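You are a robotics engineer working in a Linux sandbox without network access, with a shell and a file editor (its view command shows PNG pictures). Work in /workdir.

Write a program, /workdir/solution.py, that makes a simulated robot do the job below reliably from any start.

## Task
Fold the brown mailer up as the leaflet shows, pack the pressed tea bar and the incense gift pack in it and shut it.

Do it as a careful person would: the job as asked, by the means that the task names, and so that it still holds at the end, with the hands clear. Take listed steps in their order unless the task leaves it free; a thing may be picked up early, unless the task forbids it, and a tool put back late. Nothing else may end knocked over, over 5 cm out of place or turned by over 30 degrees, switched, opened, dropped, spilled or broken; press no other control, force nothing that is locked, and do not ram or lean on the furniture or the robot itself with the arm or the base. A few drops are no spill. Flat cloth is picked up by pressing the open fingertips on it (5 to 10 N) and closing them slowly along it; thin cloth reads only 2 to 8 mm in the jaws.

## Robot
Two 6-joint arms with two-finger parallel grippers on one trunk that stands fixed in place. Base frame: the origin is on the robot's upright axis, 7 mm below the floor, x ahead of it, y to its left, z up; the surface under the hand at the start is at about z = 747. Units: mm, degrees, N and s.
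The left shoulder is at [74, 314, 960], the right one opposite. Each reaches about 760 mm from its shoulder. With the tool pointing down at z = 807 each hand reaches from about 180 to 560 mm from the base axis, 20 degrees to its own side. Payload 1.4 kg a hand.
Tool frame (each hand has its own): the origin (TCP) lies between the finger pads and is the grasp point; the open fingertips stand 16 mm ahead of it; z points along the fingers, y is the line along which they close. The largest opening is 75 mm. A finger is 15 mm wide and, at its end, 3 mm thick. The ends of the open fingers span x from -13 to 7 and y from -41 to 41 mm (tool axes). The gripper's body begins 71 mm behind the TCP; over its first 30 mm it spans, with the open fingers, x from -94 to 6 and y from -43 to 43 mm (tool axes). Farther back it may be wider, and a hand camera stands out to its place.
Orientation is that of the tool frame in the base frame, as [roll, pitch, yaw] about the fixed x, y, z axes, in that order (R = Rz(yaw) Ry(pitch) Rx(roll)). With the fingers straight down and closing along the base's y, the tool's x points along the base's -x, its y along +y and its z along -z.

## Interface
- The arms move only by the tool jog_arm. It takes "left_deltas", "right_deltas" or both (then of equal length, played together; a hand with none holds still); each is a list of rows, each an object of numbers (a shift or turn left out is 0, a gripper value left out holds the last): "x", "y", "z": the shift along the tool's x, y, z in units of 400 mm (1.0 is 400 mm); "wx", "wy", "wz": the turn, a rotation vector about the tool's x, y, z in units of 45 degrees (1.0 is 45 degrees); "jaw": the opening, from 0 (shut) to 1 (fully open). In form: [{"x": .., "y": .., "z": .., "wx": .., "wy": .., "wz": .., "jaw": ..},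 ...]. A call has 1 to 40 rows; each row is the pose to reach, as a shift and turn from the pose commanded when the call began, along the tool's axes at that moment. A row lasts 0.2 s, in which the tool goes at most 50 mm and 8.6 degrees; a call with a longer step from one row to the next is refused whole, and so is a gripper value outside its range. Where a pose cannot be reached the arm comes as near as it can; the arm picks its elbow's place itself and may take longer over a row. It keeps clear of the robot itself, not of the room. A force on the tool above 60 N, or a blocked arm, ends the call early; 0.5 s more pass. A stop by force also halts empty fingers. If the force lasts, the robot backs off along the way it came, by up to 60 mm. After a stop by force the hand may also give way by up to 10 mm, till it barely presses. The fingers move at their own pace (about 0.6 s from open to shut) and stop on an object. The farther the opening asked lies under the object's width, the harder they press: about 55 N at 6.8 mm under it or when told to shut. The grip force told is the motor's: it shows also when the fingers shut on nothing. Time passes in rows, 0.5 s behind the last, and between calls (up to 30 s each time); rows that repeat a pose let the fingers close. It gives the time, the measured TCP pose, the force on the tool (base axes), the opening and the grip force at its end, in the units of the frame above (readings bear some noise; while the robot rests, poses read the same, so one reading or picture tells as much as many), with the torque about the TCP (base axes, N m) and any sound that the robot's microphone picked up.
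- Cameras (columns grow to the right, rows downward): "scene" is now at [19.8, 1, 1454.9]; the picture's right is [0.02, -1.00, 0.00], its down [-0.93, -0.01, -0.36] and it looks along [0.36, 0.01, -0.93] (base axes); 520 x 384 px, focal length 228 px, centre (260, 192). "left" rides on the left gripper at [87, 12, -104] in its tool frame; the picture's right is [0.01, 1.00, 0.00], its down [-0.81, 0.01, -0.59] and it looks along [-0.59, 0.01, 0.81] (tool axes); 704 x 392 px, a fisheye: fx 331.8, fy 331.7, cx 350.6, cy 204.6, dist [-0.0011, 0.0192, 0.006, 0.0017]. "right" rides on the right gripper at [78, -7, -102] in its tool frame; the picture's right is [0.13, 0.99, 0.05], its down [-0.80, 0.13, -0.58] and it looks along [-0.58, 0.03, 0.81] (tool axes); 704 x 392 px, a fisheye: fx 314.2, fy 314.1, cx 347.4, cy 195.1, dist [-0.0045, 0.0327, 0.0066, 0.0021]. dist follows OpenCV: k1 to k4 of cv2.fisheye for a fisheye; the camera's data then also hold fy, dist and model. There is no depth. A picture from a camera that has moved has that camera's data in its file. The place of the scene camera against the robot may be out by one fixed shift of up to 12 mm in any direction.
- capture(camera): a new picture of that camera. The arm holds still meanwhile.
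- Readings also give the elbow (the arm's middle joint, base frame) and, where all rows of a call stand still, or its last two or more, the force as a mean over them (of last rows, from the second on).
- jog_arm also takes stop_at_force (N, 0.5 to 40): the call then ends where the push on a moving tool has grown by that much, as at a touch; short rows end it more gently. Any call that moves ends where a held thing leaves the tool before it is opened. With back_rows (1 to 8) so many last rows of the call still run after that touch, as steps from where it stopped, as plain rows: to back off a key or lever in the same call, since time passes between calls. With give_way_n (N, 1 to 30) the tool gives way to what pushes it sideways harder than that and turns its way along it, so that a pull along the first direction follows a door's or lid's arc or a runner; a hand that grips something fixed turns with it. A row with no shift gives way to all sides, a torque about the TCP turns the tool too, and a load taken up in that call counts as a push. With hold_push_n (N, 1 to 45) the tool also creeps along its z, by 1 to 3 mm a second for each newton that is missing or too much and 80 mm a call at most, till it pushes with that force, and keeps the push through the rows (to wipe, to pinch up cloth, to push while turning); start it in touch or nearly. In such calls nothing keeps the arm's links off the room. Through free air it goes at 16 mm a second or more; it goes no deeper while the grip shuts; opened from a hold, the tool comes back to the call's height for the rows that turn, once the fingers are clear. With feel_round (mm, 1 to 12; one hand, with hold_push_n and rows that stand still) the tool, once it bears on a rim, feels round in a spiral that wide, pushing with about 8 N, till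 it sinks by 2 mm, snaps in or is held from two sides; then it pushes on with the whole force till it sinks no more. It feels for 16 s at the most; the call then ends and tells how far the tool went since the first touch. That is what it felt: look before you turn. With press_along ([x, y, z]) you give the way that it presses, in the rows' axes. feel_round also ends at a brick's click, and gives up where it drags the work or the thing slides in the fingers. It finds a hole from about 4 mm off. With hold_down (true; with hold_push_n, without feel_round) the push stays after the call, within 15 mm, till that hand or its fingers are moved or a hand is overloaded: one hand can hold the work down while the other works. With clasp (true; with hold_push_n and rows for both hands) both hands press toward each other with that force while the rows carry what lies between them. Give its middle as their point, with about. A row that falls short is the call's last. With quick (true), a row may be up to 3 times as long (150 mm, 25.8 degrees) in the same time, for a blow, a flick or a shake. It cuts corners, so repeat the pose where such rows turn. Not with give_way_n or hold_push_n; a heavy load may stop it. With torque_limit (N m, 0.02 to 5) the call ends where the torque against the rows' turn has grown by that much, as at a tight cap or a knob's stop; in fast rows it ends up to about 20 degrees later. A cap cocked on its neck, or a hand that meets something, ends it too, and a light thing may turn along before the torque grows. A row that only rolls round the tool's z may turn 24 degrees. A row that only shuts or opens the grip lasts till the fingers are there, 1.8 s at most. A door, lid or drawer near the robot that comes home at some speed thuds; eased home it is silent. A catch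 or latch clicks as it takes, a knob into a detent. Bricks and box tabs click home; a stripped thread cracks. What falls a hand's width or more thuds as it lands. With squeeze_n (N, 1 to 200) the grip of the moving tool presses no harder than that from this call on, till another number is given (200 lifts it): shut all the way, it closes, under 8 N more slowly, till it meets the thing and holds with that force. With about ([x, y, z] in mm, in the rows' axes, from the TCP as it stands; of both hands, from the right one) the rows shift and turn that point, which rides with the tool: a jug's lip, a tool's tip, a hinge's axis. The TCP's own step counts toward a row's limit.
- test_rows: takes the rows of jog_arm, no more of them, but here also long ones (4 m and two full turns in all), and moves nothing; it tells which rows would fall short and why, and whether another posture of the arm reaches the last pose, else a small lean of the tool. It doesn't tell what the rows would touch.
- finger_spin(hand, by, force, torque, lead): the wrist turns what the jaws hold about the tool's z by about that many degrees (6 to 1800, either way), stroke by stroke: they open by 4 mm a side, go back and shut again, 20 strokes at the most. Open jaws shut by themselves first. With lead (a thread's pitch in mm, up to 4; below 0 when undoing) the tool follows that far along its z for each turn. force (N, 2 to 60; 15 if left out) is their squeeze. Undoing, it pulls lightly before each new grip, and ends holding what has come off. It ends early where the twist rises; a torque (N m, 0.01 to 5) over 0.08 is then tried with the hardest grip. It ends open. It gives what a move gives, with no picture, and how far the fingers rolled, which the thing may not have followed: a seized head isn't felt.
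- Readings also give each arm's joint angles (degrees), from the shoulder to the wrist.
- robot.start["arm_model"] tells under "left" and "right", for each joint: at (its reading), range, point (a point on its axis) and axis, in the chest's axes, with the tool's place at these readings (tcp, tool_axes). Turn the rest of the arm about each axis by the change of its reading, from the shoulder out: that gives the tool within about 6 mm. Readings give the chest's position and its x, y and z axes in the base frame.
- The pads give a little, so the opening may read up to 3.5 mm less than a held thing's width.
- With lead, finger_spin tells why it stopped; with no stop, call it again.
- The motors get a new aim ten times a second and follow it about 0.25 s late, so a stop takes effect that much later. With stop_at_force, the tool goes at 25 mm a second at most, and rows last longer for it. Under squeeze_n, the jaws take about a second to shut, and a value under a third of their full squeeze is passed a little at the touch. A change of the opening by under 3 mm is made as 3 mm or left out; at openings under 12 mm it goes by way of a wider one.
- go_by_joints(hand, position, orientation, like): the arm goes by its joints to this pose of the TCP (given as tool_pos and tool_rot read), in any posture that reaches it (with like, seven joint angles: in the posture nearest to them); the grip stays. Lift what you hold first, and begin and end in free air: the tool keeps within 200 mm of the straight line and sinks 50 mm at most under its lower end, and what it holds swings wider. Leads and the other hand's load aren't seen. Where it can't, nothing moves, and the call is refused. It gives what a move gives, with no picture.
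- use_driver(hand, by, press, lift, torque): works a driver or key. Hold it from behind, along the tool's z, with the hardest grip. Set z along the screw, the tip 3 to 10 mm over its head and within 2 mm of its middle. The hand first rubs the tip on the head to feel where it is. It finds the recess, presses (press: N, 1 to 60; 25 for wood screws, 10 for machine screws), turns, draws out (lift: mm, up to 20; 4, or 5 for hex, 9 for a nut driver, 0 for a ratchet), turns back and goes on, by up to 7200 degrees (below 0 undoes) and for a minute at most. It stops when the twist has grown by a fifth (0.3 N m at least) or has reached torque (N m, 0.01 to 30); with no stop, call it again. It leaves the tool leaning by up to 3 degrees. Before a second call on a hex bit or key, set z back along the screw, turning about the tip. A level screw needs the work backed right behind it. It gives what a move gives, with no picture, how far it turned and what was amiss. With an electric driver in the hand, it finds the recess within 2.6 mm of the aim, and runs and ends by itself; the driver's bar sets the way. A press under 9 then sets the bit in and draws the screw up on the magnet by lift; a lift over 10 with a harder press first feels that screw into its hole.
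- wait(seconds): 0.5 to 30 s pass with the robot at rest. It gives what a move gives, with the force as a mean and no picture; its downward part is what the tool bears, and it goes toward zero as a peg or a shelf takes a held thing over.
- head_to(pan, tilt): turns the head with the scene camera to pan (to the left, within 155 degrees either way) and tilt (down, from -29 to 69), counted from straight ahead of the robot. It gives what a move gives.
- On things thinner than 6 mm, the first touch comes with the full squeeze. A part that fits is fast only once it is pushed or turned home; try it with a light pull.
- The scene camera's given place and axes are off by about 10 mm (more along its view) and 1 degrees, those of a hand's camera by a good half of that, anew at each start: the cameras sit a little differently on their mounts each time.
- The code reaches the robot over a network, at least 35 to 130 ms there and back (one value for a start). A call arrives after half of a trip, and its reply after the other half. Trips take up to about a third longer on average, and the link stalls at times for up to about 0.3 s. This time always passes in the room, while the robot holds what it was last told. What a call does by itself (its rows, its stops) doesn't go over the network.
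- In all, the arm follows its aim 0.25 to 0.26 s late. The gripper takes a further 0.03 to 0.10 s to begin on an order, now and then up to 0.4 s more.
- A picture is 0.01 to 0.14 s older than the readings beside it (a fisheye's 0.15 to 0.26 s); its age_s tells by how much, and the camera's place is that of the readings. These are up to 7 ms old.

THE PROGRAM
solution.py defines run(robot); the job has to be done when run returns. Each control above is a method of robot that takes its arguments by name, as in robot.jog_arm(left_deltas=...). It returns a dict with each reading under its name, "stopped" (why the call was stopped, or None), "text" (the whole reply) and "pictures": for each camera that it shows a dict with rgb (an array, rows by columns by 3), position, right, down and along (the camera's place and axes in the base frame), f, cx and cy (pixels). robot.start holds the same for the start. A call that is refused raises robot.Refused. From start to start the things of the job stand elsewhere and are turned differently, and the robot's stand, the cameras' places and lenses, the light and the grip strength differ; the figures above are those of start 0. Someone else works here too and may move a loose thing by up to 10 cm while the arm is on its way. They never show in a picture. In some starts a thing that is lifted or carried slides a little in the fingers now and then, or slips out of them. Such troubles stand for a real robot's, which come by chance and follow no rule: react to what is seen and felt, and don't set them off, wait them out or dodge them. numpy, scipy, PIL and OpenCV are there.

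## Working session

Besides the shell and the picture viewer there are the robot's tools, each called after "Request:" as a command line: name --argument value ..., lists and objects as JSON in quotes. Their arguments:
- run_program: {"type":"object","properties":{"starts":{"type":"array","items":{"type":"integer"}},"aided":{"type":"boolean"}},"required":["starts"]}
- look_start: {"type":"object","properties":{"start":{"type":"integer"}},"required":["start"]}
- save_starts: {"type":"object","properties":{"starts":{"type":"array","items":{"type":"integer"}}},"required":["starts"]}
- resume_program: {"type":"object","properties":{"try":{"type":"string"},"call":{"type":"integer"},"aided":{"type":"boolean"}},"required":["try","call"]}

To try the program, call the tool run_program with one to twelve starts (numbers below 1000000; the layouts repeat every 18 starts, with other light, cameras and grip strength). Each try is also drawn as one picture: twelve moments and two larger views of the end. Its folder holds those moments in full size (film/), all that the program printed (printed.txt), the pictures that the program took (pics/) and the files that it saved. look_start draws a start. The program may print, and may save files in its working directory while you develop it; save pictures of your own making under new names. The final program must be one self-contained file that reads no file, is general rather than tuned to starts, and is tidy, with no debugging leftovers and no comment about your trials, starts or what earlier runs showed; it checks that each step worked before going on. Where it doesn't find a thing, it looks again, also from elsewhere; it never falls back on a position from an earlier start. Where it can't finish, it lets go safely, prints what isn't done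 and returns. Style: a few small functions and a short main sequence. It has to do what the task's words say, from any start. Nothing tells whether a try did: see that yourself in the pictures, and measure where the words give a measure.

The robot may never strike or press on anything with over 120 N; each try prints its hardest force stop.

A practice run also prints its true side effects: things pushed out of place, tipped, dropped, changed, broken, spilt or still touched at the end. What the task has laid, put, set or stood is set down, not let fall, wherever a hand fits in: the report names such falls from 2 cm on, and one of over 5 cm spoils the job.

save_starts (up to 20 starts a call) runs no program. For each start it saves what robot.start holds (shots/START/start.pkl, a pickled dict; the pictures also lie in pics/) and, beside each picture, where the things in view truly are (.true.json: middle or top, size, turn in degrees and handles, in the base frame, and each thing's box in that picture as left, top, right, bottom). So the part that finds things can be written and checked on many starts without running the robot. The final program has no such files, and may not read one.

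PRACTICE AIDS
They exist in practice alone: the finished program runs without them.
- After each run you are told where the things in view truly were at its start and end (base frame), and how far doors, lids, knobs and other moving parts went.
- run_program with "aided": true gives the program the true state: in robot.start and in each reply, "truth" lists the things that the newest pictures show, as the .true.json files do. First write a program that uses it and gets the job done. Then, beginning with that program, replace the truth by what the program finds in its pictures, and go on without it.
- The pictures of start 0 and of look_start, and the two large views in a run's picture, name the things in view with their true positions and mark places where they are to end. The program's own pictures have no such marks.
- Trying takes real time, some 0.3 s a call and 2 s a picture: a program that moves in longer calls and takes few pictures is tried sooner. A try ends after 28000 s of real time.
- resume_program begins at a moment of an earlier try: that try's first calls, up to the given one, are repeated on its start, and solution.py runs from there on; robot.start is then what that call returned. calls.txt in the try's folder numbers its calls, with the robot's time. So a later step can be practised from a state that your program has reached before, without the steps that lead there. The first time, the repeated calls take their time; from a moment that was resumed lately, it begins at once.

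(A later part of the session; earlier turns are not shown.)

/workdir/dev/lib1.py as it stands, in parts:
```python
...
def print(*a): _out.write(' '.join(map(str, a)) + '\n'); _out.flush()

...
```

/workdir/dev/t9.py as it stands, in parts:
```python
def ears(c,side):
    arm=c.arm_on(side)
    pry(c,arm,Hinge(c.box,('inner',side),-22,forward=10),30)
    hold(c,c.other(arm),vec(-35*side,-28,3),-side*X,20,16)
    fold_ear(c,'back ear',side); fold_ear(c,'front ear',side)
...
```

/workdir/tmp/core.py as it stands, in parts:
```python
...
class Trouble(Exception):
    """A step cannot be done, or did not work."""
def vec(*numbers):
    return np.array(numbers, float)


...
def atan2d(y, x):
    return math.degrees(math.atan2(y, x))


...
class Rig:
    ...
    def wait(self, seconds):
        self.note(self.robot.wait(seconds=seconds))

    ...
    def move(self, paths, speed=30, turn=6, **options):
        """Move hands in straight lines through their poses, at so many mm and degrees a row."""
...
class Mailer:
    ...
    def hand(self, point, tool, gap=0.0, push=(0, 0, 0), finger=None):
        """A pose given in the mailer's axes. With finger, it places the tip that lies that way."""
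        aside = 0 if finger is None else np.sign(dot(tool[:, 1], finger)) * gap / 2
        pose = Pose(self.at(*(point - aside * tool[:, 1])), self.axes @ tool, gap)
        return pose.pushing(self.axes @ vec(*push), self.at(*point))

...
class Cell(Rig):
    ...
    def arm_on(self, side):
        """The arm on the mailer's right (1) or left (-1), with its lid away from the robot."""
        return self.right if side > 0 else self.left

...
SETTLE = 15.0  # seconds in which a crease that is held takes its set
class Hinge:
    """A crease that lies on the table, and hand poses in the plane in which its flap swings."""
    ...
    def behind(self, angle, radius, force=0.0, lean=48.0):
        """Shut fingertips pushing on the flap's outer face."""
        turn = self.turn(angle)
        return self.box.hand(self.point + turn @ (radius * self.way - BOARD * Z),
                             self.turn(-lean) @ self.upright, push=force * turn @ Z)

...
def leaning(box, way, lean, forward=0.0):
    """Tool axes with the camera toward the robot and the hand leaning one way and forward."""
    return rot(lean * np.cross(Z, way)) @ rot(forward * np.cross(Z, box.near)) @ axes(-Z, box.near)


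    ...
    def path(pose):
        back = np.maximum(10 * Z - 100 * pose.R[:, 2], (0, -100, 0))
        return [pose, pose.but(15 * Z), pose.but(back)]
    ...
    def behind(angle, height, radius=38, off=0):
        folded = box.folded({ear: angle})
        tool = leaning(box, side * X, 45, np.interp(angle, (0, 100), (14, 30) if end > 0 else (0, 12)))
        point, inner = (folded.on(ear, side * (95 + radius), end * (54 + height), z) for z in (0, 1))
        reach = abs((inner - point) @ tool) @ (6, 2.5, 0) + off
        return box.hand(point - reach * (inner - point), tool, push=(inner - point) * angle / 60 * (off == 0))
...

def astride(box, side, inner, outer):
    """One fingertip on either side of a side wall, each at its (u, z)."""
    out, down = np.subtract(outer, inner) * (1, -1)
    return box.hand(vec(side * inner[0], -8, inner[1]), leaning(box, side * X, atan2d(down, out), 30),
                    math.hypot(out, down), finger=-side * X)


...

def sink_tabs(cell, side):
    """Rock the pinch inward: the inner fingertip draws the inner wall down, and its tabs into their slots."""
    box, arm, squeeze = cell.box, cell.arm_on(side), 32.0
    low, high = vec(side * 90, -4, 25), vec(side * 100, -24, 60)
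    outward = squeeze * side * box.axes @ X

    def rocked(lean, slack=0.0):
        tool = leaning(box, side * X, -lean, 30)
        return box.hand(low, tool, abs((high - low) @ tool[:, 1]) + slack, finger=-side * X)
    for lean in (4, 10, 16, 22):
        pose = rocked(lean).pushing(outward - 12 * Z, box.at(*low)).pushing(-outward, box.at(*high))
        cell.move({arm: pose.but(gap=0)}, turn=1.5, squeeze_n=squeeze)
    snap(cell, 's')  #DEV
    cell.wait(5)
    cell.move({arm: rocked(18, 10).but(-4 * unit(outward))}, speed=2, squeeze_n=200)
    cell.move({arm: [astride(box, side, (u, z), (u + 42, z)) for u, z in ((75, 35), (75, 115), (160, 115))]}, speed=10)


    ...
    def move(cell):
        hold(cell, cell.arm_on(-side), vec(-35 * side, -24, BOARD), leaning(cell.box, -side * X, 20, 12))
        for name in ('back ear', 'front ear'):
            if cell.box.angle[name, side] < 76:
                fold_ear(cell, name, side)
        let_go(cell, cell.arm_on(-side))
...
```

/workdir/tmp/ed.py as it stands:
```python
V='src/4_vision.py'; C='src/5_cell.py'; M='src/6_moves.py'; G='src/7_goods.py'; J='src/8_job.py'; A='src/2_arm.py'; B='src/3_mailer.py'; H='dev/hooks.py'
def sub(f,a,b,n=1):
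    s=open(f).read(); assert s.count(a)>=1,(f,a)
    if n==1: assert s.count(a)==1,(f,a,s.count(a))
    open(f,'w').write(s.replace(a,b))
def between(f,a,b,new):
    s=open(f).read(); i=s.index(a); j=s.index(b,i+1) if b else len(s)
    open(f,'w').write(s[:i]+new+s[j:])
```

```bash
cd /workdir && python3 - <<'E'
import sys; sys.path.insert(0,'tmp')
from ed import *
between(M,"def astride(","def sink_tabs",'''def astride(box, side, inner, outer, push=(0, 0)):
    """One fingertip on either side of a side wall, each at its (u, z); the inner one pushes."""
    out, down = np.subtract(outer, inner) * (1, -1)
    return box.hand(vec(side * inner[0], -8, inner[1]), leaning(box, side * X, atan2d(down, out), 30),
                    math.hypot(out, down), (side * push[0], 0, push[1]), -side * X)


def raise_side(cell, side):
    """Push a side flap upright from behind and on over the ears.

    A push close above the wall's first crease bends that one before the second.
    """
    box, arm = cell.box, cell.arm_on(side)
    hinge = Hinge(box, ('outer', side), -10, forward=15)
    if box.angle['top', side] + box.angle['inner', side] > 50:
        cell.move({arm: [astride(box, side, (u - 48, z), (u, 42)) for u, z in ((230, 95), (160, 95), (114, 88))]}, speed=12)
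    else:
        cell.move({arm: [hinge.behind(*stage) for stage in
                         ((15, 108, 0, 52), (35, 98, 1, 60), (55, 88, 1, 60), (80, 83, 2, 48))]}, speed=12)
        for stage in (((103, 83), (129, 60), (-3, -1)), ((94, 82), (120, 59), (-6, -4)), ((85, 76), (113, 51), (-5, -7))):
            cell.move({arm: astride(box, side, *stage)}, speed=4)
    cell.move({arm: astride(box, side, (82, 62), (110, 40), (-2, -10))}, speed=4)
    cell.wait(SETTLE / 2)


def roll_side(cell, side):
    """Bend the inner wall down, and pinch the two walls together.

    The hand rocks outward as it pinches, which lifts the tabs over the floor.
    """
    box, arm = cell.box, cell.arm_on(side)

    def pinching(lean, z):
        return box.hand(vec(side * 93, -8, z), leaning(box, side * X, lean, 30))
    for stage in (((58, 62), (102, 38)), ((56, 46), (101, 32)),
                  ((62, 28), (101, 24)), ((72, 19), (101, 19)), ((76, 17), (101, 17))):
        cell.move({arm: astride(box, side, *stage)}, speed=6)
    for _ in range(3):
        cell.move({arm: pinching(12, 22)}, speed=2, turn=2, rest=3)
        cell.move({arm: pinching(0, 20)}, turn=3)
        if 6.5 < arm.read.gap < 10.5:
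            return
    raise Trouble('the side wall is not rolled in')


''')
E
./mk roll 051_start6 ears
```

```text
resume 051_start6 285
```

Request:
resume_program --try "051_start6" --call 285 --aided true

```text
start 6: the program ran to its end; ended at 866 s after 94 calls; force stops 0; side effects: none; picture: runs/053_start6/film.png
truly, at the start (base frame, mm): brown mailer middle [414.0, -38.0, 744.0], turned 109.0 degrees; pressed tea bar middle [328.0, -416.0, 751.0], turned 93.0 degrees; brown mailer inside top [411.0, -40.0, 745.0], turned 109.0 degrees; incense gift pack middle [479.0, 216.0, 751.0], turned -154.0 degrees; brown mailer left lid wing middle [293.0, -195.0, 744.0], turned to 0.0 degrees (shut 90.0, open 0.0); brown mailer left back ear middle [375.0, -177.0, 744.0], turned to 0.0 degrees (shut 90.0, open 0.0); brown mailer lid middle [258.0, -92.0, 744.0], turned to -0.0 degrees (shut 90.0, open 0.0); brown mailer left wall top middle [467.0, -191.0, 744.0], turned to 0.0 degrees (shut 90.0, open 0.0); brown mailer left outer wall middle [456.0, -159.0, 744.0], turned to -0.0 degrees (shut 90.0, open 0.0); brown mailer left inner wall middle [477.0, -221.0, 744.0], turned to 0.0 degrees (shut 90.0, open 0.0); brown mailer back wall middle [335.0, -66.0, 744.0], turned to -0.0 degrees (shut 90.0, open 0.0); brown mailer tuck flap middle [184.0, -118.0, 744.0], turned to -0.0 degrees (shut 90.0, open 0.0); brown mailer left front ear middle [531.0, -124.0, 744.0], turned to -0.0 degrees (shut 90.0, open 0.0); leaflet middle [637.0, -280.0, 875.0], turned -114.0 degrees; brown mailer right lid wing middle [222.0, 10.0, 744.0], turned to 0.0 degrees (shut 90.0, open 0.0); brown mailer right back ear middle [298.0, 47.0, 744.0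], turned to 0.0 degrees (shut 90.0, open 0.0)
truly, at the end (base frame, mm): brown mailer middle [372.0, 7.0, 744.0], turned -93.0 degrees; pressed tea bar middle [328.0, -416.0, 751.0], turned 93.0 degrees; brown mailer inside top [376.0, 7.0, 745.0], turned -93.0 degrees; incense gift pack middle [366.0, 409.0, 751.0], turned -179.0 degrees; brown mailer right lid wing middle [421.0, -104.0, 856.0], turned to 0.2 degrees (shut 90.0, open 0.0); brown mailer left lid wing middle [431.0, 113.0, 856.0], turned to 0.3 degrees (shut 90.0, open 0.0); brown mailer left wall top middle [377.0, 102.0, 803.0], turned to 90.4 degrees (shut 90.0, open 0.0); brown mailer right wall top middle [368.0, -88.0, 803.0], turned to 90.2 degrees (shut 90.0, open 0.0); brown mailer left outer wall middle [377.0, 105.0, 774.0], turned to 89.6 degrees (shut 90.0, open 0.0); brown mailer right outer wall middle [368.0, -92.0, 774.0], turned to 89.5 degrees (shut 90.0, open 0.0); brown mailer left inner wall middle [376.0, 99.0, 774.0], turned to 89.5 degrees (shut 90.0, open 0.0); brown mailer right inner wall middle [368.0, -84.0, 774.0], turned to 89.1 degrees (shut 90.0, open 0.0); leaflet middle [637.0, -280.0, 875.0], turned -114.0 degrees; brown mailer tuck flap middle [421.0, 5.0, 933.0], turned to 12.1 degrees (shut 90.0, open 0.0); brown mailer lid middle [426.0, 4.0, 855.0], turned to -0.4 degrees (shut 90.0, open 0.0); brown mailer back wall middle [426.0, 4.0, 774.0], turned to 90.2 degrees (shut 90.0, open 0.0)
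truly, parts that move: brown mailer left lid wing turns from 90 (shut) to 0 (open) degrees: 0 at the start, 0 to 0.3 on the way, 0.3 at the end; brown mailer left back ear turns from 90 (shut) to 0 (open) degrees: 0 at the start, 0 to 90.1 on the way, 89.5 at the end; brown mailer lid turns from 90 (shut) to 0 (open) degrees: -0 at the start, -1.3 to -0 on the way, -0.4 at the end; brown mailer left wall top turns from 90 (shut) to 0 (open) degrees: 0 at the start, 0 to 99.4 on the way, 90.4 at the end; brown mailer left outer wall turns from 90 (shut) to 0 (open) degrees: -0 at the start, -0 to 90.4 on the way, 89.6 at the end; brown mailer left inner wall turns from 90 (shut) to 0 (open) degrees: 0 at the start, 0 to 111.9 on the way, 89.5 at the end; brown mailer back wall turns from 90 (shut) to 0 (open) degrees: -0 at the start, -0 to 91.3 on the way, 90.2 at the end; brown mailer tuck flap turns from 90 (shut) to 0 (open) degrees: -0 at the start, -0 to 12.1 on the way, 12.1 at the end
```

```bash
cd /workdir; ./a 053 297 400 | grep -v "^>" | head -90
```

```text
297 l[-77.6 2. 68.8] F[-1 0 1] g59.0/0 | 
298 l[-79.8 -3.6 53.3] F[-2 -8 18] g37.4/0 | Lbe=85 Ro=6 B=85 M(372, 13, 744, -90, 0)
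299 | B=88
 glance 312 [-5.6 3.1 0. ] -89.7 87.0 86.1
301 r[111.9 -11.2 86.8] F[2 -1 0] g0.0/33 | Ri=4.6 Rt=5.7 Ro=81
302 r[112.8 -12.8 71. ] F[2 2 0] g34.7/0 | Rt=7.0 Rfe=90 Ro=90 Rbe=90
303 r[104.2 -14.4 65.4] F[6 -1 4] g34.7/0 | Rt=27.8 Ri=10.3
304 r[98.3 -14. 55.3] F[2 0 5] g38.0/1 | Rt=65.1
305 r[98.3 -13.1 44.4] F[1 -2 10] g35.5/3 | Rt=89.3 Ri=32.6
306 | Rt=95.1 F=85
307 l[-74.7 0.3 53. ] F[-1 -5 18] g25.5/0 | Rt=99.2 B=91 F=87
308 r[79.7 -8.8 51.5] F[2 -2 0] g50.2/0 | Rt=81.8 Ri=18.5 Rfe=89 Ro=87 Rbe=89
309 r[80.3 -7.1 39.4] F[0 -1 2] g47.3/0 | Rt=91.7 Ri=26.6
310 r[82. -4.8 30.1] F[3 0 3] g38.7/1 | Ri=39.0 Rt=98.2 Ro=89
311 r[86.1 -4. 24.4] F[0 -2 3] g29.0/1 | Ri=55.4
312 r[87.5 -3.7 21.2] F[0 0 2] g25.4/2 | Ri=61.5
313 r[93.4 -5. 22.6] F[-7 5 3] g13.5/47 | Ri=104.4 Rt=70.5 Lbe=84 M(372, 12, 744, -90, 0)
314 r[96.1 -4.9 22.2] F[3 -1 2] g8.5/52 | Ri=108.8 Ro=90 Rt=71.4
315 r[100.7 -6.1 20.6] F[0 0 9] g9.8/33 | Ri=105.9 Rfe=90 Rt=74.3
316 r[97.4 -4.7 21. ] F[2 -1 10] g12.7/34 | Ri=101.4 Rt=78.9 M(372, 13, 744, -91, 0)
317 r[98.9 -5.3 21.3] F[3 0 9] g16.5/32 | Ri=99.9 Rt=80.5 Lfe=90 heard: click, click
318 r[100.3 -6.5 21.9] F[3 -1 12] g20.7/33 | Ri=98.6 Rt=81.8 M(371, 13, 744, -91, 0)
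 pic 4 s
320 | 
321 r[97.3 -4.4 26.9] F[-2 1 -2] g30.2/0 | Ri=97.1
322 r[180. -10.7 114.7] F[-1 2 0] g42.2/0 | Lid=-1
323 r[167.2 -18.8 100.7] F[-1 -2 0] g39.3/0 | 
324 r[77.7 -20.3 72.1] F[1 1 1] g39.3/0 | 
325 r[80.4 -22.1 60.3] F[2 -4 25] g38.9/0 | Rt=90.6 Ri=89.6 Rbe=90
326 l[-144.7 11.8 138.6] F[1 -2 0] g26.4/0 r[146.8 -18.6 150.4] F[1 -1 -1] g39.3/0 | Rt=89.7 Lfe=90 M(373, 14, 744, -92, 0)
327 l[-202.2 11.2 131.7] F[1 -3 0] g26.4/0 r[200.5 -18.9 142.5] F[-2 -1 1] g39.3/0 | 
328 l[-280.3 30.9 149.2] F[0 0 -1] g74.8/0 r[280.1 28.6 150.3] F[1 -1 0] g75.0/0 | 
 look 331 pics 5 (920, [0, 0, 0]) [379. 11.3] -92 err [6. -2.7] -0.5 Rbe=-6 Lfe=7 | true F=88 B=91 Tk=12 Rfe=90 Rbe=90 Ro=90 Rt=90 Ri=90 Lfe=90 Lbe=84
332 | 
MARK side1 332
333 l[-237.1 -11.5 49. ] F[0 2 1] g0.0/39 r[202.4 -48. 90.1] F[-1 1 0] g49.7/0 | F=88
334 l[-237.1 -11.5 49. ] F[0 0 1] g0.0/39 r[36.1 -56.4 91.5] F[3 -3 0] g49.7/0 | Tk=12
336 l[-232.8 -13.3 2.1] F[-1 -1 1] g0.0/39 r[35.9 -57.7 28.6] F[0 1 0] g2.1/52 | M(372, 14, 746, -93, 3)
337 r[39.2 -58.1 38.9] F[-2 1 -1] g2.1/52 | M(372, 12, 759, -93, 5)
 pic 9 l
339 l[-207. -10.9 3.3] F[-3 2 -2] g0.0/39 | 
340 r[35.1 -55.7 100.6] F[1 0 -1] g50.2/0 | Li=2.4 Lt=2.7 Lo=4 Lid=-0 M(372, 9, 748, -93, 2)
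341 r[175.2 -58.8 131.9] F[-1 2 1] g50.2/0 | M(372, 8, 748, -93, 2)
342 r[167.8 -20.4 100.8] F[0 0 1] g40.2/0 | M(372, 7, 748, -93, 2)
343 r[79.2 -23. 71.5] F[1 -1 1] g40.2/0 | 
344 r[81.8 -23. 60.1] F[1 -3 22] g39.9/0 | Rt=91.2 Lo=6 M(372, 7, 745, -93, 0)
 glance 290 [-1.1 -5.9 0. ] -93.1 86.9 89.3
347 l[-112.8 -11.8 86.4] F[-2 0 0] g0.0/39 | Li=4.5 Lt=5.6 Lo=81 Lbe=89 B=90
348 l[-112.3 -12.1 72.1] F[-3 2 0] g34.8/0 | Lt=7.9 Li=5.7 Lo=90 Lbe=90 M(372, 7, 744, -93, 0)
349 l[-103.8 -14.4 66.6] F[-5 -1 2] g34.8/0 | Lt=26.0 Li=10.9
350 l[-97.8 -14.1 57.5] F[-2 1 5] g38.0/0 | Lt=55.8
351 l[-99.2 -13.6 41.8] F[0 1 7] g35.5/2 | Lt=98.4 Lo=88 Li=24.6
352 | 
353 l[-80.4 -8.6 49.3] F[-2 0 -1] g49.7/1 | Lt=85.8 Li=16.2 Lo=86 Lbe=89
354 l[-79. -7.1 39.3] F[-2 -1 2] g46.8/1 | Lt=96.7 Li=17.8 Lo=90 Lbe=90
355 l[-81.8 -4.3 30.4] F[-1 -2 3] g38.2/1 | Li=37.1 Lt=99.4
356 l[-85.7 -3. 24.2] F[-1 -2 2] g28.7/1 | Li=53.8
357 l[-86.9 -2.9 22.3] F[1 -1 4] g25.1/2 | Li=59.0
358 l[-92.6 -3.4 24.1] F[5 4 1] g14.8/52 | Lo=89 Li=97.3 Lt=74.4
359 l[-93. -2.6 24.4] F[-5 -3 4] g13.7/52 | Li=100.3 Lo=90 Lt=71.8
360 l[-93.3 -3.3 25.2] F[9 2 2] g12.7/52 | Li=111.9 Lt=63.6
361 l[-95.2 -3. 24.3] F[-3 -2 6] g8.5/52 | Li=106.6 Lt=73.6
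362 l[-100.8 -4.5 22.9] F[1 -1 12] g9.6/32 | Li=104.5 Lt=75.8
363 l[-96.6 -2.5 23.5] F[-2 -1 11] g12.5/32 | Li=99.3 Lt=81.1 heard: click, click
364 l[-97.9 -2.7 23.5] F[-2 1 8] g16.6/32 | Li=95.9 Lt=84.6
365 l[-99.2 -2.9 23.9] F[-4 0 11] g19.9/34 | Li=93.7 Lt=86.8
 pic 12 s
367 | 
368 l[-98.8 -2.2 29.2] F[2 2 -1] g28.9/0 | Lo=90 F=89
369 l[-181.3 -8.5 114.3] F[1 2 0] g41.9/0 | 
370 l[-168.5 -17.1 100.9] F[1 -2 0] g38.9/0 | 
371 l[-78.6 -19.7 73. ] F[0 0 1] g38.9/0 | 
372 l[-81.6 -22. 59.2] F[-2 -2 26] g38.5/0 | Lt=90.8 Li=89.5 Lo=90
373 l[-147.1 -16.9 150.4] F[0 0 -1] g38.9/0 r[139.9 -13.5 151.3] F[0 1 -2] g40.2/0 | Rt=90.2 Lo=90
374 l[-198.3 -20.5 141.7] F[2 -1 1] g38.9/0 r[201. -10.6 142.7] F[-2 -2 2] g40.2/0 | 
375 l[-280.5 14.6 151. ] F[0 0 -1] g74.9/0 r[279.2 43.3 150.4] F[0 0 -1] g75.0/0 | 
 look 378 pics 13 (894, [0, 0, 0]) [378.8 5. ] -93 err [6.8 -2. ] 0.3 Rbe=-9 Lfe=7 Lbe=-9 | true F=89 Lbe=90 Lo=90 Lt=90 Li=90
379 | 
MARK side-1 379
END 379 | true F=89 B=90 Tk=12 Rfe=90 Rbe=90 Ro=90 Rt=90 Ri=89 Lfe=90 Lbe=90 Lo=90 Lt=90 Li=90
```

```bash
cd /workdir; ./a 051_start0 440 478 g | grep -v "^>\|closer"; ./a 051_start0 548 575 g
```

```text
441 l[-421.3 3.3 72.9] F[1 0 0] g75.0/0 | 
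443 l[-422.8 3.7 3.9] F[2 -1 1] g75.0/0 | 
444 l[-422. 2.2 1.6] F[1 0 2] g44.9/15 | T(396, 419, 755, 1, 0)
445 l[-423. 4.9 26.4] F[0 0 -3] g44.9/14 | T(398, 420, 779, 1, 0)
 gap 44.9
446 l[-211.5 -4.2 33.2] F[0 3 -2] g44.9/14 | T(398, 227, 785, -90, 18)
 gap 44.9
447 l[28.7 -4. 96.1] F[-3 -2 -2] g44.9/14 | T(394, -12, 848, -90, 18)
 gap 44.9
448 l[32. 23.8 20.5] F[-4 -3 2] g44.9/14 | T(423, -16, 773, -90, 19)
 gap 44.9
449 l[33.2 25.5 23.3] F[-1 -1 0] g52.5/0 | M(407, -4, 749, -90, 0) T(430, -23, 758, -86, 0)
450 l[28.3 -3.6 96.1] F[-1 0 -1] g52.5/0 | 
451 l[-169.7 -23.4 118.7] F[2 2 0] g52.5/0 | 
452 l[-280. 25.5 149.6] F[1 -1 -1] g75.0/0 r[278.7 36. 149.6] F[0 -2 -1] g75.0/0 | 
 look 455 pics 107 (905, [0, 0, 0]) [407. -2.6] -90 err [-0. 1.4] 0.4 Rfe=-7 Rbe=-10 Rt=4 Ri=5 Lfe=-7 Lbe=-10 | true 
456 l[-283.7 26.4 155.8] F[0 1 0] g75.0/0 r[276. 20.7 154.7] F[0 -1 -1] g75.0/0 | 
457 l[-403.5 -154.8 215.9] F[-1 2 -1] g75.0/0 r[395.6 -162.3 217.2] F[0 1 0] g75.0/0 | 
packed at [18.1 28.9 0. ]
459 | 
MARK pre 459
== pack the incense gift pack t 1010.0
460 l[-403.5 -154.8 216.3] F[0 1 0] g75.0/0 r[395.2 -162.5 216.7] F[1 2 0] g75.0/0 | 
461 l[-403.5 -154.8 216.3] F[1 0 0] g75.0/0 r[395.2 -162.5 216.7] F[0 2 2] g75.0/0 | 
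pick incense gift pack right Good(middle=array([385.5, -407.1, 744.1]), way=array([-1., -0., -0.]), length=105.01542663574219, width=25.76333236694336) 0 47.8
463 r[404.5 -6.4 114.6] F[-1 -3 -1] g75.0/0 | 
464 r[403.1 -7.9 73.7] F[0 0 1] g75.0/0 | 
466 r[408.8 -7. 4.3] F[0 0 2] g75.0/0 | 
467 r[410.8 -7.3 3. ] F[-1 -2 2] g34.7/7 | I(384, -411, 755, -1, 0)
468 r[410.8 -6.4 26.4] F[-1 0 -2] g34.7/8 | I(385, -411, 778, -1, 0)
 gap 34.7
469 r[210.3 -27.7 34. ] F[0 2 0] g34.7/7 | I(380, -231, 787, 89, 5)
 gap 34.7
470 r[-30.3 -26.7 88.9] F[4 -3 -2] g34.7/7 | I(380, 8, 843, 90, 4)
 gap 34.7
471 r[-30.8 -20.3 20.9] F[-2 -1 5] g34.5/10 | I(386, 8, 776, 89, 4)
 gap 34.5
472 r[-29.9 -20.5 21.3] F[2 -3 3] g42.7/0 | M(408, -4, 749, -90, 0) T(433, -24, 758, -87, 0) I(386, 7, 758, 90, 0)
473 r[-29.7 -25.5 88.3] F[1 0 -1] g42.8/0 | 
474 r[169.2 -44.4 109.5] F[-1 2 0] g42.8/0 | 
475 l[-280.5 32.3 149.7] F[0 -2 -1] g75.0/0 r[280.1 28. 151.8] F[0 -1 -2] g75.0/0 | 
 look 478 pics 113 (921, [0, 0, 0]) [408.7 -2.9] -90 err [0.7 1.1] 0.3 Rfe=-8 Rbe=-10 Ri=6 Lfe=-8 Lbe=-10 | true 
548 | 
MARK tuck 548
== shut the lid t 1217.5
> shut_lid @548
549 l[-201.8 -4.7 139.2] F[0 1 1] g0.0/38 | 
550 l[-94.9 -7.1 140.5] F[-1 -1 0] g0.0/38 | 
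552 l[-94.3 -7. 63.2] F[-1 0 2] g0.0/38 | M(407, -5, 749, -90, 0)
553 l[-97.7 -7.4 57. ] F[3 0 24] g0.0/38 | Lt=92 Li=88
554 r[201.2 14.8 227.5] F[0 -1 -1] g50.0/0 | 
555 r[-13.5 17. 228.2] F[2 -4 -2] g50.0/0 | 
556 r[-13.9 50.4 195.9] F[0 2 -1] g50.0/0 | Lt=93 Li=88 Lid=1
557 r[-13.9 28.9 172.4] F[0 2 2] g50.0/0 | Tk=81 Lid=7 B=91
558 r[-14.2 29.5 154.2] F[2 -4 2] g50.2/0 | Tk=105 Lid=8
559 r[-13.9 37.6 136.3] F[0 1 7] g41.7/0 | Tk=142
560 r[-12.8 31.2 128.1] F[-1 2 4] g30.9/0 | Tk=143 Lid=6
561 r[-13.8 24.2 126.7] F[0 4 6] g31.6/4 | Tk=141 Lid=8
562 r[-14.1 18.8 122.8] F[0 3 7] g31.5/2 | Tk=142 Lid=16
563 r[-14. 7.9 113.8] F[-1 0 6] g31.3/1 | Tk=143 Lid=27
564 r[-13.4 -1.8 99.5] F[1 0 5] g31.3/1 | Tk=144 Lid=41
565 r[-11.7 -7.3 83.6] F[1 -2 6] g31.3/2 | Lid=56
 pic 134 s
 pic 135 r
568 r[-16.9 -23. 84. ] F[2 3 2] g36.7/5 | Tk=135 Lt=95 Lid=57 Li=86 M(402, -5, 749, -92, 0) T(427, -25, 758, -89, 0) I(381, 8, 758, 88, 0)
569 r[-16.7 -31.7 84.6] F[1 1 2] g50.3/3 | Tk=106 Lid=63 M(401, -5, 749, -92, 0) T(426, -25, 758, -89, 0) I(380, 8, 758, 87, 0)
570 r[-16. -37.6 68.5] F[1 1 2] g50.2/1 | Lid=85 Tk=95
571 r[-15. -40.3 61.2] F[0 2 9] g50.2/2 | Lid=91 Tk=89
572 | 
573 r[20.5 -49.1 168.7] F[0 -2 -2] g49.8/0 | Lid=76 Tk=100
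574 l[-156.3 -8.7 152.1] F[0 -1 -1] g0.0/38 | 
575 l[-163. -5.2 146.3] F[0 0 0] g0.0/39 r[201.1 -52.3 168.9] F[-1 0 0] g49.8/0 | 
```

```bash
cd /workdir && cat m.py; python3 m.py 051_start0 "[114,115,134,135,137,138]" 2 0.9
```

```text
import sys,glob,pickle,cv2,numpy as np,os
# montage of logged pictures: m.py [run] [indices] [cols] [scale]
if os.path.exists('tmp/a.png'): os.remove('tmp/a.png')
d=sorted(glob.glob('runs/*'),key=os.path.getmtime)[-1] if sys.argv[1]=='-' else glob.glob('runs/%s*'%sys.argv[1])[0]
L=pickle.load(open(d+'/log.pkl','rb'))[0]
idx=eval(sys.argv[2]) if len(sys.argv)>2 and sys.argv[2]!='-' else range(len(L))
cols=int(sys.argv[3]) if len(sys.argv)>3 else 2
sc=float(sys.argv[4]) if len(sys.argv)>4 else 1
ims=[]
for i in idx:
    if i>=len(L): continue
    n,c,p=L[i];a=p['rgb'][:,:,::-1]
    a=cv2.resize(a[90:247,119:401],(704,392),interpolation=cv2.INTER_CUBIC) if c=='scene' else a[::-1,::-1].copy()
    a=cv2.resize(a,None,fx=sc,fy=sc,interpolation=cv2.INTER_AREA if sc<1 else cv2.INTER_CUBIC)
    cv2.putText(a,f'{i} {c} #{n}',(5,20),0,.6,(0,255,255),2);ims.append(a)
while len(ims)%cols: ims.append(ims[0]*0)
cv2.imwrite('tmp/a.png',np.vstack([np.hstack(ims[i:i+cols]) for i in range(0,len(ims),cols)]))
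print(d,len(L))
runs/051_start0 158
```

View /workdir/tmp/a.png

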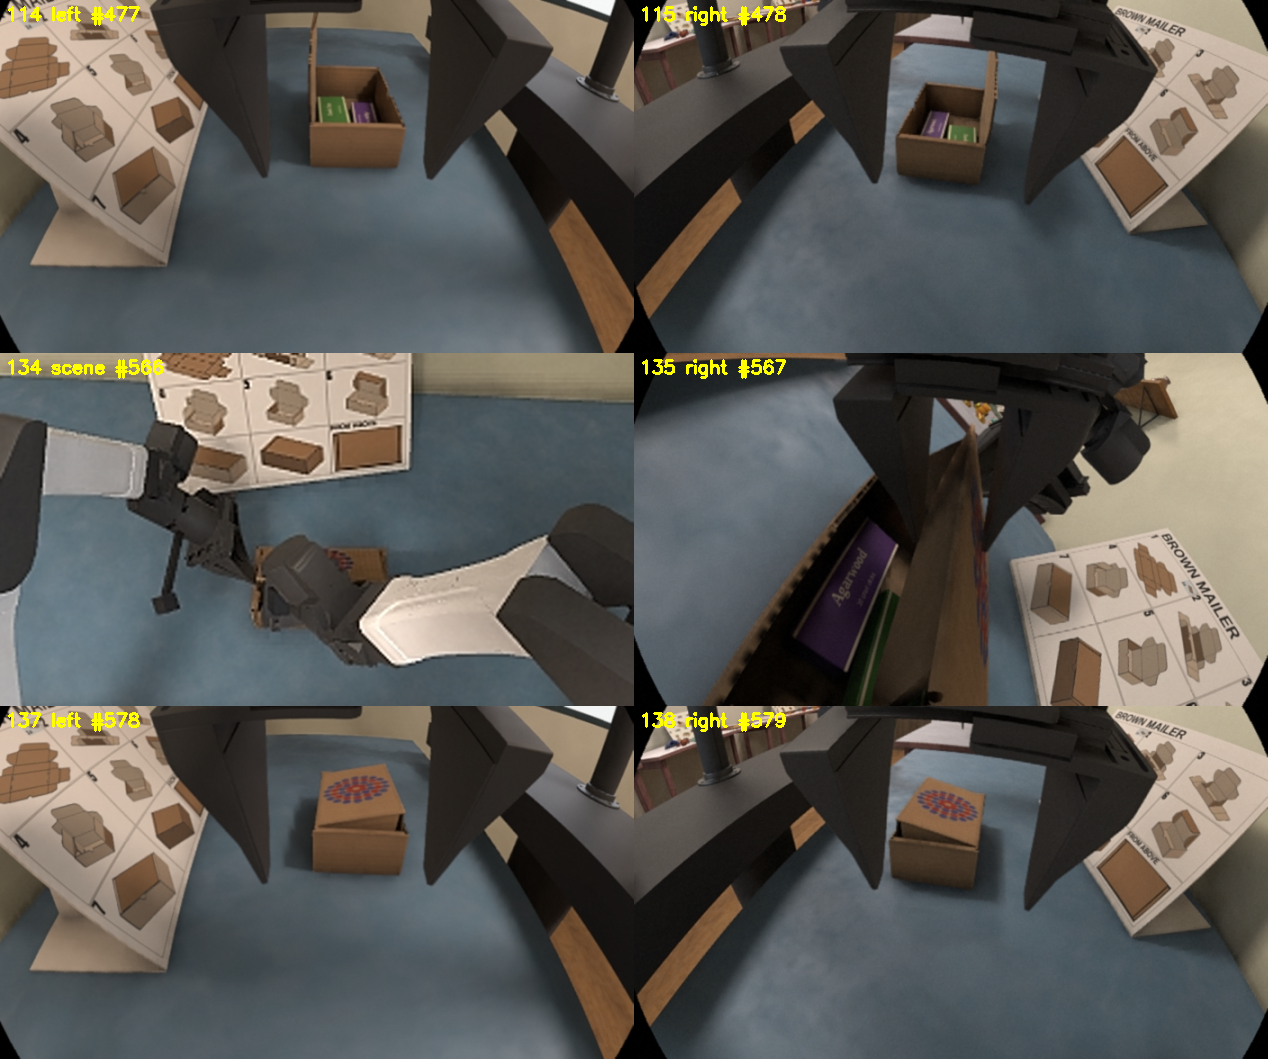

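```bash
cd /workdir && ./a 051_start17 538 568 | cut -c1-150; ./a 051_start10 486 519| cut -c1-150;  ./a 051_start0 583 597| cut -c1-150; python3 - <<'E'
import pickle
for k in (17,10,0):
    for n in ('tuck',):
        s=pickle.load(open(f'runs/051_start{k}/state_{n}.pkl','rb')); print(k,{a:round(b,1) for a,b in s['A'].items()})
    L=pickle.load(open(f'runs/051_start{k}/log.pkl','rb'))[2][-1]; print({a:round(b,1) for a,b in L['truth'].items()})
E
```

```text
538 l[-98.5 -8.9 55.3] F[3 2 25] g0.0/44 | Lt=95 Li=86
539 r[200.2 13.7 229.7] F[0 3 1] g49.4/0 | 
540 r[-15. 20.1 229.4] F[3 -3 -2] g49.4/0 | 
541 r[-14.5 51.6 194.6] F[1 -1 -1] g49.4/0 | Lid=1
542 r[-15.5 29.3 171.5] F[1 -1 3] g49.4/0 | Tk=80 Lid=9 B=91
543 r[-16. 30.2 156.5] F[3 -4 3] g49.7/0 | Tk=101
544 r[-12.9 33.1 124.1] F[0 -1 2] g42.0/2 | Tk=132 Lid=-0
545 r[-12.8 35.1 121.7] F[-2 3 0] g30.2/3 | Tk=148 Lid=2
546 r[-13.6 25.6 119.1] F[-1 5 3] g30.2/4 | Lid=8
547 r[-14.5 22.9 116.1] F[-1 5 4] g30.2/3 | Lid=13
548 r[-14.6 14.8 109.9] F[-1 4 4] g30.2/3 | Lid=22
549 r[-14.7 5.8 100.8] F[-1 2 3] g30.2/3 | Lid=34
550 r[-14.4 0.2 89.5] F[0 1 4] g30.2/3 | Lw=88 Lid=44 Rw=88
 pic 126 s
 pic 127 r
553 r[-17. -20.1 84.3] F[1 2 1] g37.0/4 | Tk=136 Lid=57 M(405, 1, 735, -90, 0)
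554 r[-16.2 -36.8 82.4] F[1 1 3] g49.9/2 | Tk=104 Lid=69
555 r[-15.3 -46. 67.5] F[1 0 2] g49.9/0 | Lid=87 Tk=93 Rw=89
556 r[-13.1 -50.9 61. ] F[-2 2 10] g49.9/1 | Lid=91 Tk=90
557 | 
558 r[20.6 -48.6 169. ] F[-1 2 0] g49.9/0 | Lid=90 Tk=90
559 l[-156.6 -6.1 153.1] F[1 1 -3] g0.0/44 | 
560 l[-162.6 -4. 146.8] F[0 0 -1] g0.0/44 r[199.5 -54.3 168.2] F[0 1 0] g49.9/0 | 
561 l[-281. 34.6 149.3] F[0 -1 -2] g74.9/0 r[281.8 27.9 148. ] F[-1 -2 0] g74.9/0 | 
 look 564 pics 128 (955, [0, 62, 38]) [396.8 -1.4] -90 err [-8.2 -2.4] 0.2 Rfe=-8 Rbe=-8 Lfe=7 Lbe=-10 Lt=-11 Li=6 | true B=91 Lid=90 Tk=90 Rw=89 Lt=9
565 l[-281.6 33.8 168. ] F[0 -2 -1] g74.9/0 r[281.4 33.3 165.1] F[0 1 0] g74.9/0 | 
566 l[-403. -145.3 228.9] F[0 1 0] g74.9/0 r[398.2 -148.1 228.4] F[0 1 0] g74.9/0 | 
567 | 
 pic 131 s
END 568 | true F=89 B=91 Lid=90 Tk=90 Rfe=90 Rbe=90 Ro=90 Rt=91 Ri=88 Rw=89 Lfe=90 Lbe=90 Lo=90 Lt=95 Li=85 Lw=88
486 l[-96.8 -6.9 58.7] F[-1 -1 26] g0.0/45 | Lt=94 Lo=90
487 r[200.8 27.6 233.9] F[0 3 2] g50.2/0 | 
488 r[-13.5 19.4 228. ] F[1 -1 -2] g50.2/0 | 
489 r[-14.6 48.5 196.7] F[-2 4 2] g50.2/0 | Lid=0
490 r[-14.3 28.4 172.2] F[-2 2 2] g50.2/0 | Tk=80 Lid=7 B=91
491 r[-14. 30. 155.8] F[1 -2 3] g50.2/1 | Tk=102
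492 r[-13.1 36.8 129.4] F[2 -3 3] g43.3/1 | Tk=138 Lid=3 B=90
493 r[-12.8 34.5 128. ] F[-4 4 2] g31.2/2 | Tk=144
494 r[-13.6 23.4 124.6] F[-1 4 4] g31.5/4 | Tk=142 Lid=8 B=91
495 r[-14.2 17.5 120.8] F[-1 3 6] g31.2/2 | Lid=16
496 r[-14. 13.1 115.6] F[-1 -1 2] g31.2/1 | Tk=146 Lt=93 Lid=21 M(390, 4, 750, -91, 0) stopped in row 3 (right hand): the held thing left the tool; th
497 l[-93.2 -11.9 63.7] F[1 -4 29] g0.0/46 r[-15.6 9.1 112.7] F[0 1 5] g31.2/2 | Tk=145 Lt=95 Lid=23 Li=85 M(389, 5, 750, -91, 0)
498 r[-15.4 0. 101.9] F[0 0 6] g31.2/3 | Tk=146 Lid=35 Rw=86
499 r[-15.9 -4.4 89.4] F[0 -1 6] g31.2/3 | Tk=147 Lw=90 Lid=45 Rw=88
 pic 112 s
 pic 113 r
502 r[-17.9 -22.7 85.6] F[0 5 0] g36.5/5 | Tk=135 Lw=91 Lid=55 M(387, 5, 750, -93, 0)
503 r[-17.5 -35.3 83.2] F[1 2 3] g50.2/2 | Tk=105 Lid=65 M(386, 5, 750, -93, 0)
504 r[-17.5 -41.1 69.4] F[1 2 4] g50.2/1 | Lw=95 Lid=83 Tk=96 Rw=89
505 r[-15. -45.5 59.5] F[-1 3 10] g50.2/2 | Lw=88 Lid=91 Tk=92
506 |
507 r[21.2 -52.5 167.9] F[0 1 -1] g49.8/0 | Tk=89
508 l[-157.2 -8.9 149.1] F[-1 1 -1] g0.0/46 | 
509 l[-163. -4.2 144.4] F[0 0 -1] g0.0/46 r[201.4 -50. 166.3] F[0 2 0] g49.8/0 | 
510 | 
511 | 
512 l[-280.6 21.7 150.3] F[0 -1 -1] g74.9/0 r[279.6 37.3 149.6] F[-1 -2 -1] g74.9/0 | 
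 look 515 pics 114 (868, [0, 261, 42]) [396.1 -1.2] -93 err [10.1 -6.2] -0.4 Rw=-6 Lbe=-10 Lt=-5 Li=5 | true B=91 Lid=91 Tk=89 Rw=89 Lt=95
516 l[-279.2 16.5 152.2] F[0 0 -1] g74.9/0 r[281.1 49.1 151.8] F[-1 -1 -1] g74.9/0 | 
517 l[-390.9 -169.3 212.1] F[0 1 0] g74.9/0 r[405.8 -122.5 213.1] F[0 2 1] g74.9/0 | 
518 | 
 pic 117 s
END 519 | true F=89 B=91 Lid=91 Tk=89 Rfe=90 Rbe=90 Ro=90 Rt=90 Ri=89 Rw=89 Lfe=90 Lbe=90 Lo=90 Lt=95 Li=85 Lw=88
583 l[-94.5 -7.2 62.8] F[0 0 2] g0.0/42 | 
584 l[-98.1 -8.2 56.4] F[1 0 24] g0.0/41 | 
585 r[203.2 -33.4 123.4] F[-1 2 1] g37.7/0 | 
586 r[-13.2 -39.7 120.6] F[4 -2 -1] g37.7/0 | 
 pic 140 s
 pic 141 r
589 r[-4.9 -51.9 59.7] F[0 0 2] g37.7/0 | Tk=92 Lid=87
590 r[-7.7 -59.1 68.5] F[1 -1 0] g51.2/0 | Tk=94 Lid=86
591 r[-7.9 -58.9 63. ] F[2 -2 5] g51.0/0 | Tk=88 Lid=91
592 r[-7.1 -60.6 61.5] F[0 -1 14] g50.8/0 | 
593 | 
594 r[20.3 -51.2 166.5] F[0 -1 -1] g51.0/0 | Lid=76 Tk=100
595 l[-156.7 -9.3 151.9] F[0 0 0] g0.0/42 | 
596 l[-162.5 -5.3 146.7] F[0 1 -2] g0.0/42 r[201.9 -46.7 166.1] F[1 0 1] g51.0/0 | 
597 l[-281.7 19.6 149.7] F[0 -1 -1] g75.0/0 r[279.7 38.8 149.2] F[-1 -2 0] g75.0/0 | 
 look 600 pics 142 (1043, [0, 21, 49]) [402. -4.3] -92 err [1. 0.7] -0.0 Tk=-8 Rfe=-7 Rbe=-8 Ri=7 Lfe=-9 Lbe=-10 Li=5 | true 
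> shut_lid @600
17 {('inner', 1): 88.3, ('outer', -1): 89.5, ('top', 1): 91.0, ('top', -1): 92.6, ('front ear', -1): 89.5, ('outer', 1): 89.5, ('inner', -1): 86.7, ('front ear', 1): 89.5, ('back ear', -1): 89.5, ('back ear', 1): 89.5, 'front': 89.5, 'back': 89.3, ('wing', -1): 86.7, 'lid': -1.2, 'tuck': 54.6, ('wing', 1): 86.4}
{('inner', 1): 88.3, ('outer', -1): 89.6, ('top', 1): 91.0, ('top', -1): 95.0, ('front ear', -1): 89.5, ('outer', 1): 89.5, ('inner', -1): 85.4, ('front ear', 1): 89.5, ('back ear', -1): 89.5, ('back ear', 1): 89.5, 'front': 89.2, 'back': 91.2, ('wing', -1): 87.9, 'lid': 89.7, 'tuck': 89.9, ('wing', 1): 88.9}
10 {('front ear', 1): 89.9, 'front': 89.5, ('outer', 1): 89.5, ('top', 1): 90.3, ('inner', 1): 89.0, ('back ear', 1): 89.5, ('front ear', -1): 89.5, ('wing', 1): 84.9, 'back': 89.3, ('outer', -1): 89.5, 'lid': -1.3, ('top', -1): 93.3, 'tuck': 54.9, ('inner', -1): 86.0, ('back ear', -1): 89.5, ('wing', -1): 87.7}
{('front ear', 1): 89.5, 'front': 89.2, ('outer', 1): 89.5, ('top', 1): 90.3, ('inner', 1): 89.0, ('back ear', 1): 89.5, ('front ear', -1): 89.5, ('wing', 1): 89.0, 'back': 91.2, ('outer', -1): 89.6, 'lid': 90.9, ('top', -1): 95.0, 'tuck': 88.7, ('inner', -1): 85.3, ('back ear', -1): 89.5, ('wing', -1): 87.8}
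0 {('front ear', 1): 89.5, ('top', 1): 89.7, ('outer', 1): 89.5, ('inner', 1): 89.6, 'front': 89.5, ('back ear', 1): 89.5, 'back': 89.3, ('wing', 1): 88.7, ('front ear', -1): 89.5, ('inner', -1): 89.4, 'lid': -0.6, ('outer', -1): 89.5, ('top', -1): 89.9, ('back ear', -1): 90.0, ('wing', -1): 87.9, 'tuck': 54.5}
{('front ear', 1): 89.5, ('top', 1): 89.7, ('outer', 1): 89.5, ('inner', 1): 89.6, 'front': 89.4, ('back ear', 1): 89.5, 'back': 91.0, ('wing', 1): 88.8, ('front ear', -1): 89.5, ('inner', -1): 85.6, 'lid': 76.2, ('outer', -1): 89.6, ('top', -1): 94.9, ('back ear', -1): 90.0, ('wing', -1): 87.9, 'tuck': 100.3}
```

```bash
cd /workdir && ./a 051_start0 226 240 | cut -c1-170; ./a 051_start17 184 196 | cut -c1-170
```

```text
227 r[-26.7 -93.8 50. ] F[0 -1 1] g0.0/38 | 
228 l[-23.8 99.5 44.8] F[0 0 0] g6.0/0 r[-29.3 -68.5 49.1] F[-1 0 0] g0.0/39 | M(379, -44, 749, -1, 0)
229 l[-26.9 78.3 34.8] F[1 2 1] g0.0/39 r[-28.4 -66. 49.2] F[1 0 1] g0.0/39 | M(380, -44, 749, -1, 0)
230 l[-27.2 64.1 37.3] F[-2 3 1] g0.0/39 r[-28.3 -47.9 46.9] F[0 -2 1] g0.0/38 | B=73 F=106 M(380, -47, 749, -1, 1)
231 l[-24.9 54.2 37.6] F[0 3 -1] g0.0/39 r[-28.8 -37.5 40.2] F[1 -2 2] g0.0/38 | B=84 F=123 M(381, -48, 749, -1, 0)
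232 l[-24.5 46.2 30.4] F[0 5 0] g0.0/39 r[-29.3 -29.6 33.4] F[0 -6 6] g0.0/39 | B=95 F=137 Lfe=-2 Rfe=-2 M(381, -50, 749, -1, 0)
233 l[-25. 43.2 20.1] F[-1 8 4] g0.0/39 r[-28.9 -27.1 31.5] F[-1 -9 10] g0.0/38 | B=107 F=139 Lfe=-4 Rfe=-4 M(381, -49, 749, -1, 0)
234 l[-25.6 41.3 11.1] F[-2 12 9] g0.0/38 r[-29.5 -26.3 31.1] F[-1 -8 10] g0.0/39 | F=141 B=124 Lfe=-7 Rfe=-7
235 | F=145 Lfe=-20 Rfe=-20
 pic 61 s
237 l[-27.1 87.5 33.2] F[2 -1 -1] g0.0/39 r[-26.4 -93.1 39.9] F[-1 1 0] g0.0/38 | B=71 F=87 Lfe=-8 Rfe=-8 M(382, -47, 749, -1, 0)
238 l[-24.6 200.7 79.5] F[-2 -1 1] g0.0/39 r[-22.5 -200. 76.5] F[-1 1 0] g0.0/38 | 
239 l[5.5 300.6 149.4] F[0 0 -1] g74.8/0 r[12.3 -259.1 149.4] F[2 0 0] g75.0/0 | 
 look 242 pics 62 (503, [0, 2190, 0]) [380.6 -45.8] -1 err [-1.4 1.2] -0.2 Rfe=16 | true F=87 B=71 Rfe=-8 Lfe=-8
185 r[-27. -93.3 48.7] F[0 0 1] g0.0/44 | 
186 l[-24.2 94.3 42.6] F[0 -1 1] g5.8/0 r[-29.5 -68.9 49.6] F[0 0 0] g0.0/45 | 
187 l[-26.2 77.9 35.1] F[0 1 1] g0.0/44 r[-27.3 -66.5 50.3] F[0 0 1] g0.0/45 | 
188 l[-27.7 64.5 36.9] F[0 2 0] g0.0/45 r[-26.4 -47.4 47.1] F[0 -2 1] g0.0/45 | B=75 F=103 M(397, -26, 735, 0, 0)
189 l[-26. 55. 35.8] F[-2 2 2] g0.0/44 r[-27.5 -37.2 40.8] F[-1 -3 3] g0.0/45 | B=88 F=119 M(397, -27, 735, 0, 0)
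190 l[-24.5 44.5 31. ] F[0 4 1] g0.0/44 r[-28.5 -28.6 31.9] F[0 -6 5] g0.0/44 | B=100 F=137 Lfe=-2 Rfe=-2 M(396, -30, 735, 0, 0)
191 l[-24.9 40.9 21.8] F[-1 6 3] g0.0/44 r[-28.8 -26.7 29.7] F[-3 -8 8] g0.0/45 | B=113 F=140 Lfe=-5 Rfe=-5
192 l[-25.3 34.3 16. ] F[-1 8 8] g0.0/44 r[-29. -25.3 28.8] F[-2 -8 10] g0.0/45 | B=135 F=142 Lfe=-10 Rfe=-10
193 | F=145 Lfe=-19 Lbe=-2 Rbe=-2 Rfe=-19
 pic 47 s
195 l[-24.8 87.5 32.6] F[0 -1 -1] g0.0/45 r[-25. -94.2 39.8] F[-1 0 0] g0.0/44 | B=78 F=86 Lfe=-7 Rfe=-7 M(396, -28, 735, -1, 0)
196 l[-23.7 200.2 79.3] F[-2 -2 1] g0.0/44 r[-23.3 -201.4 77.1] F[-1 1 0] g0.0/44 | 
```

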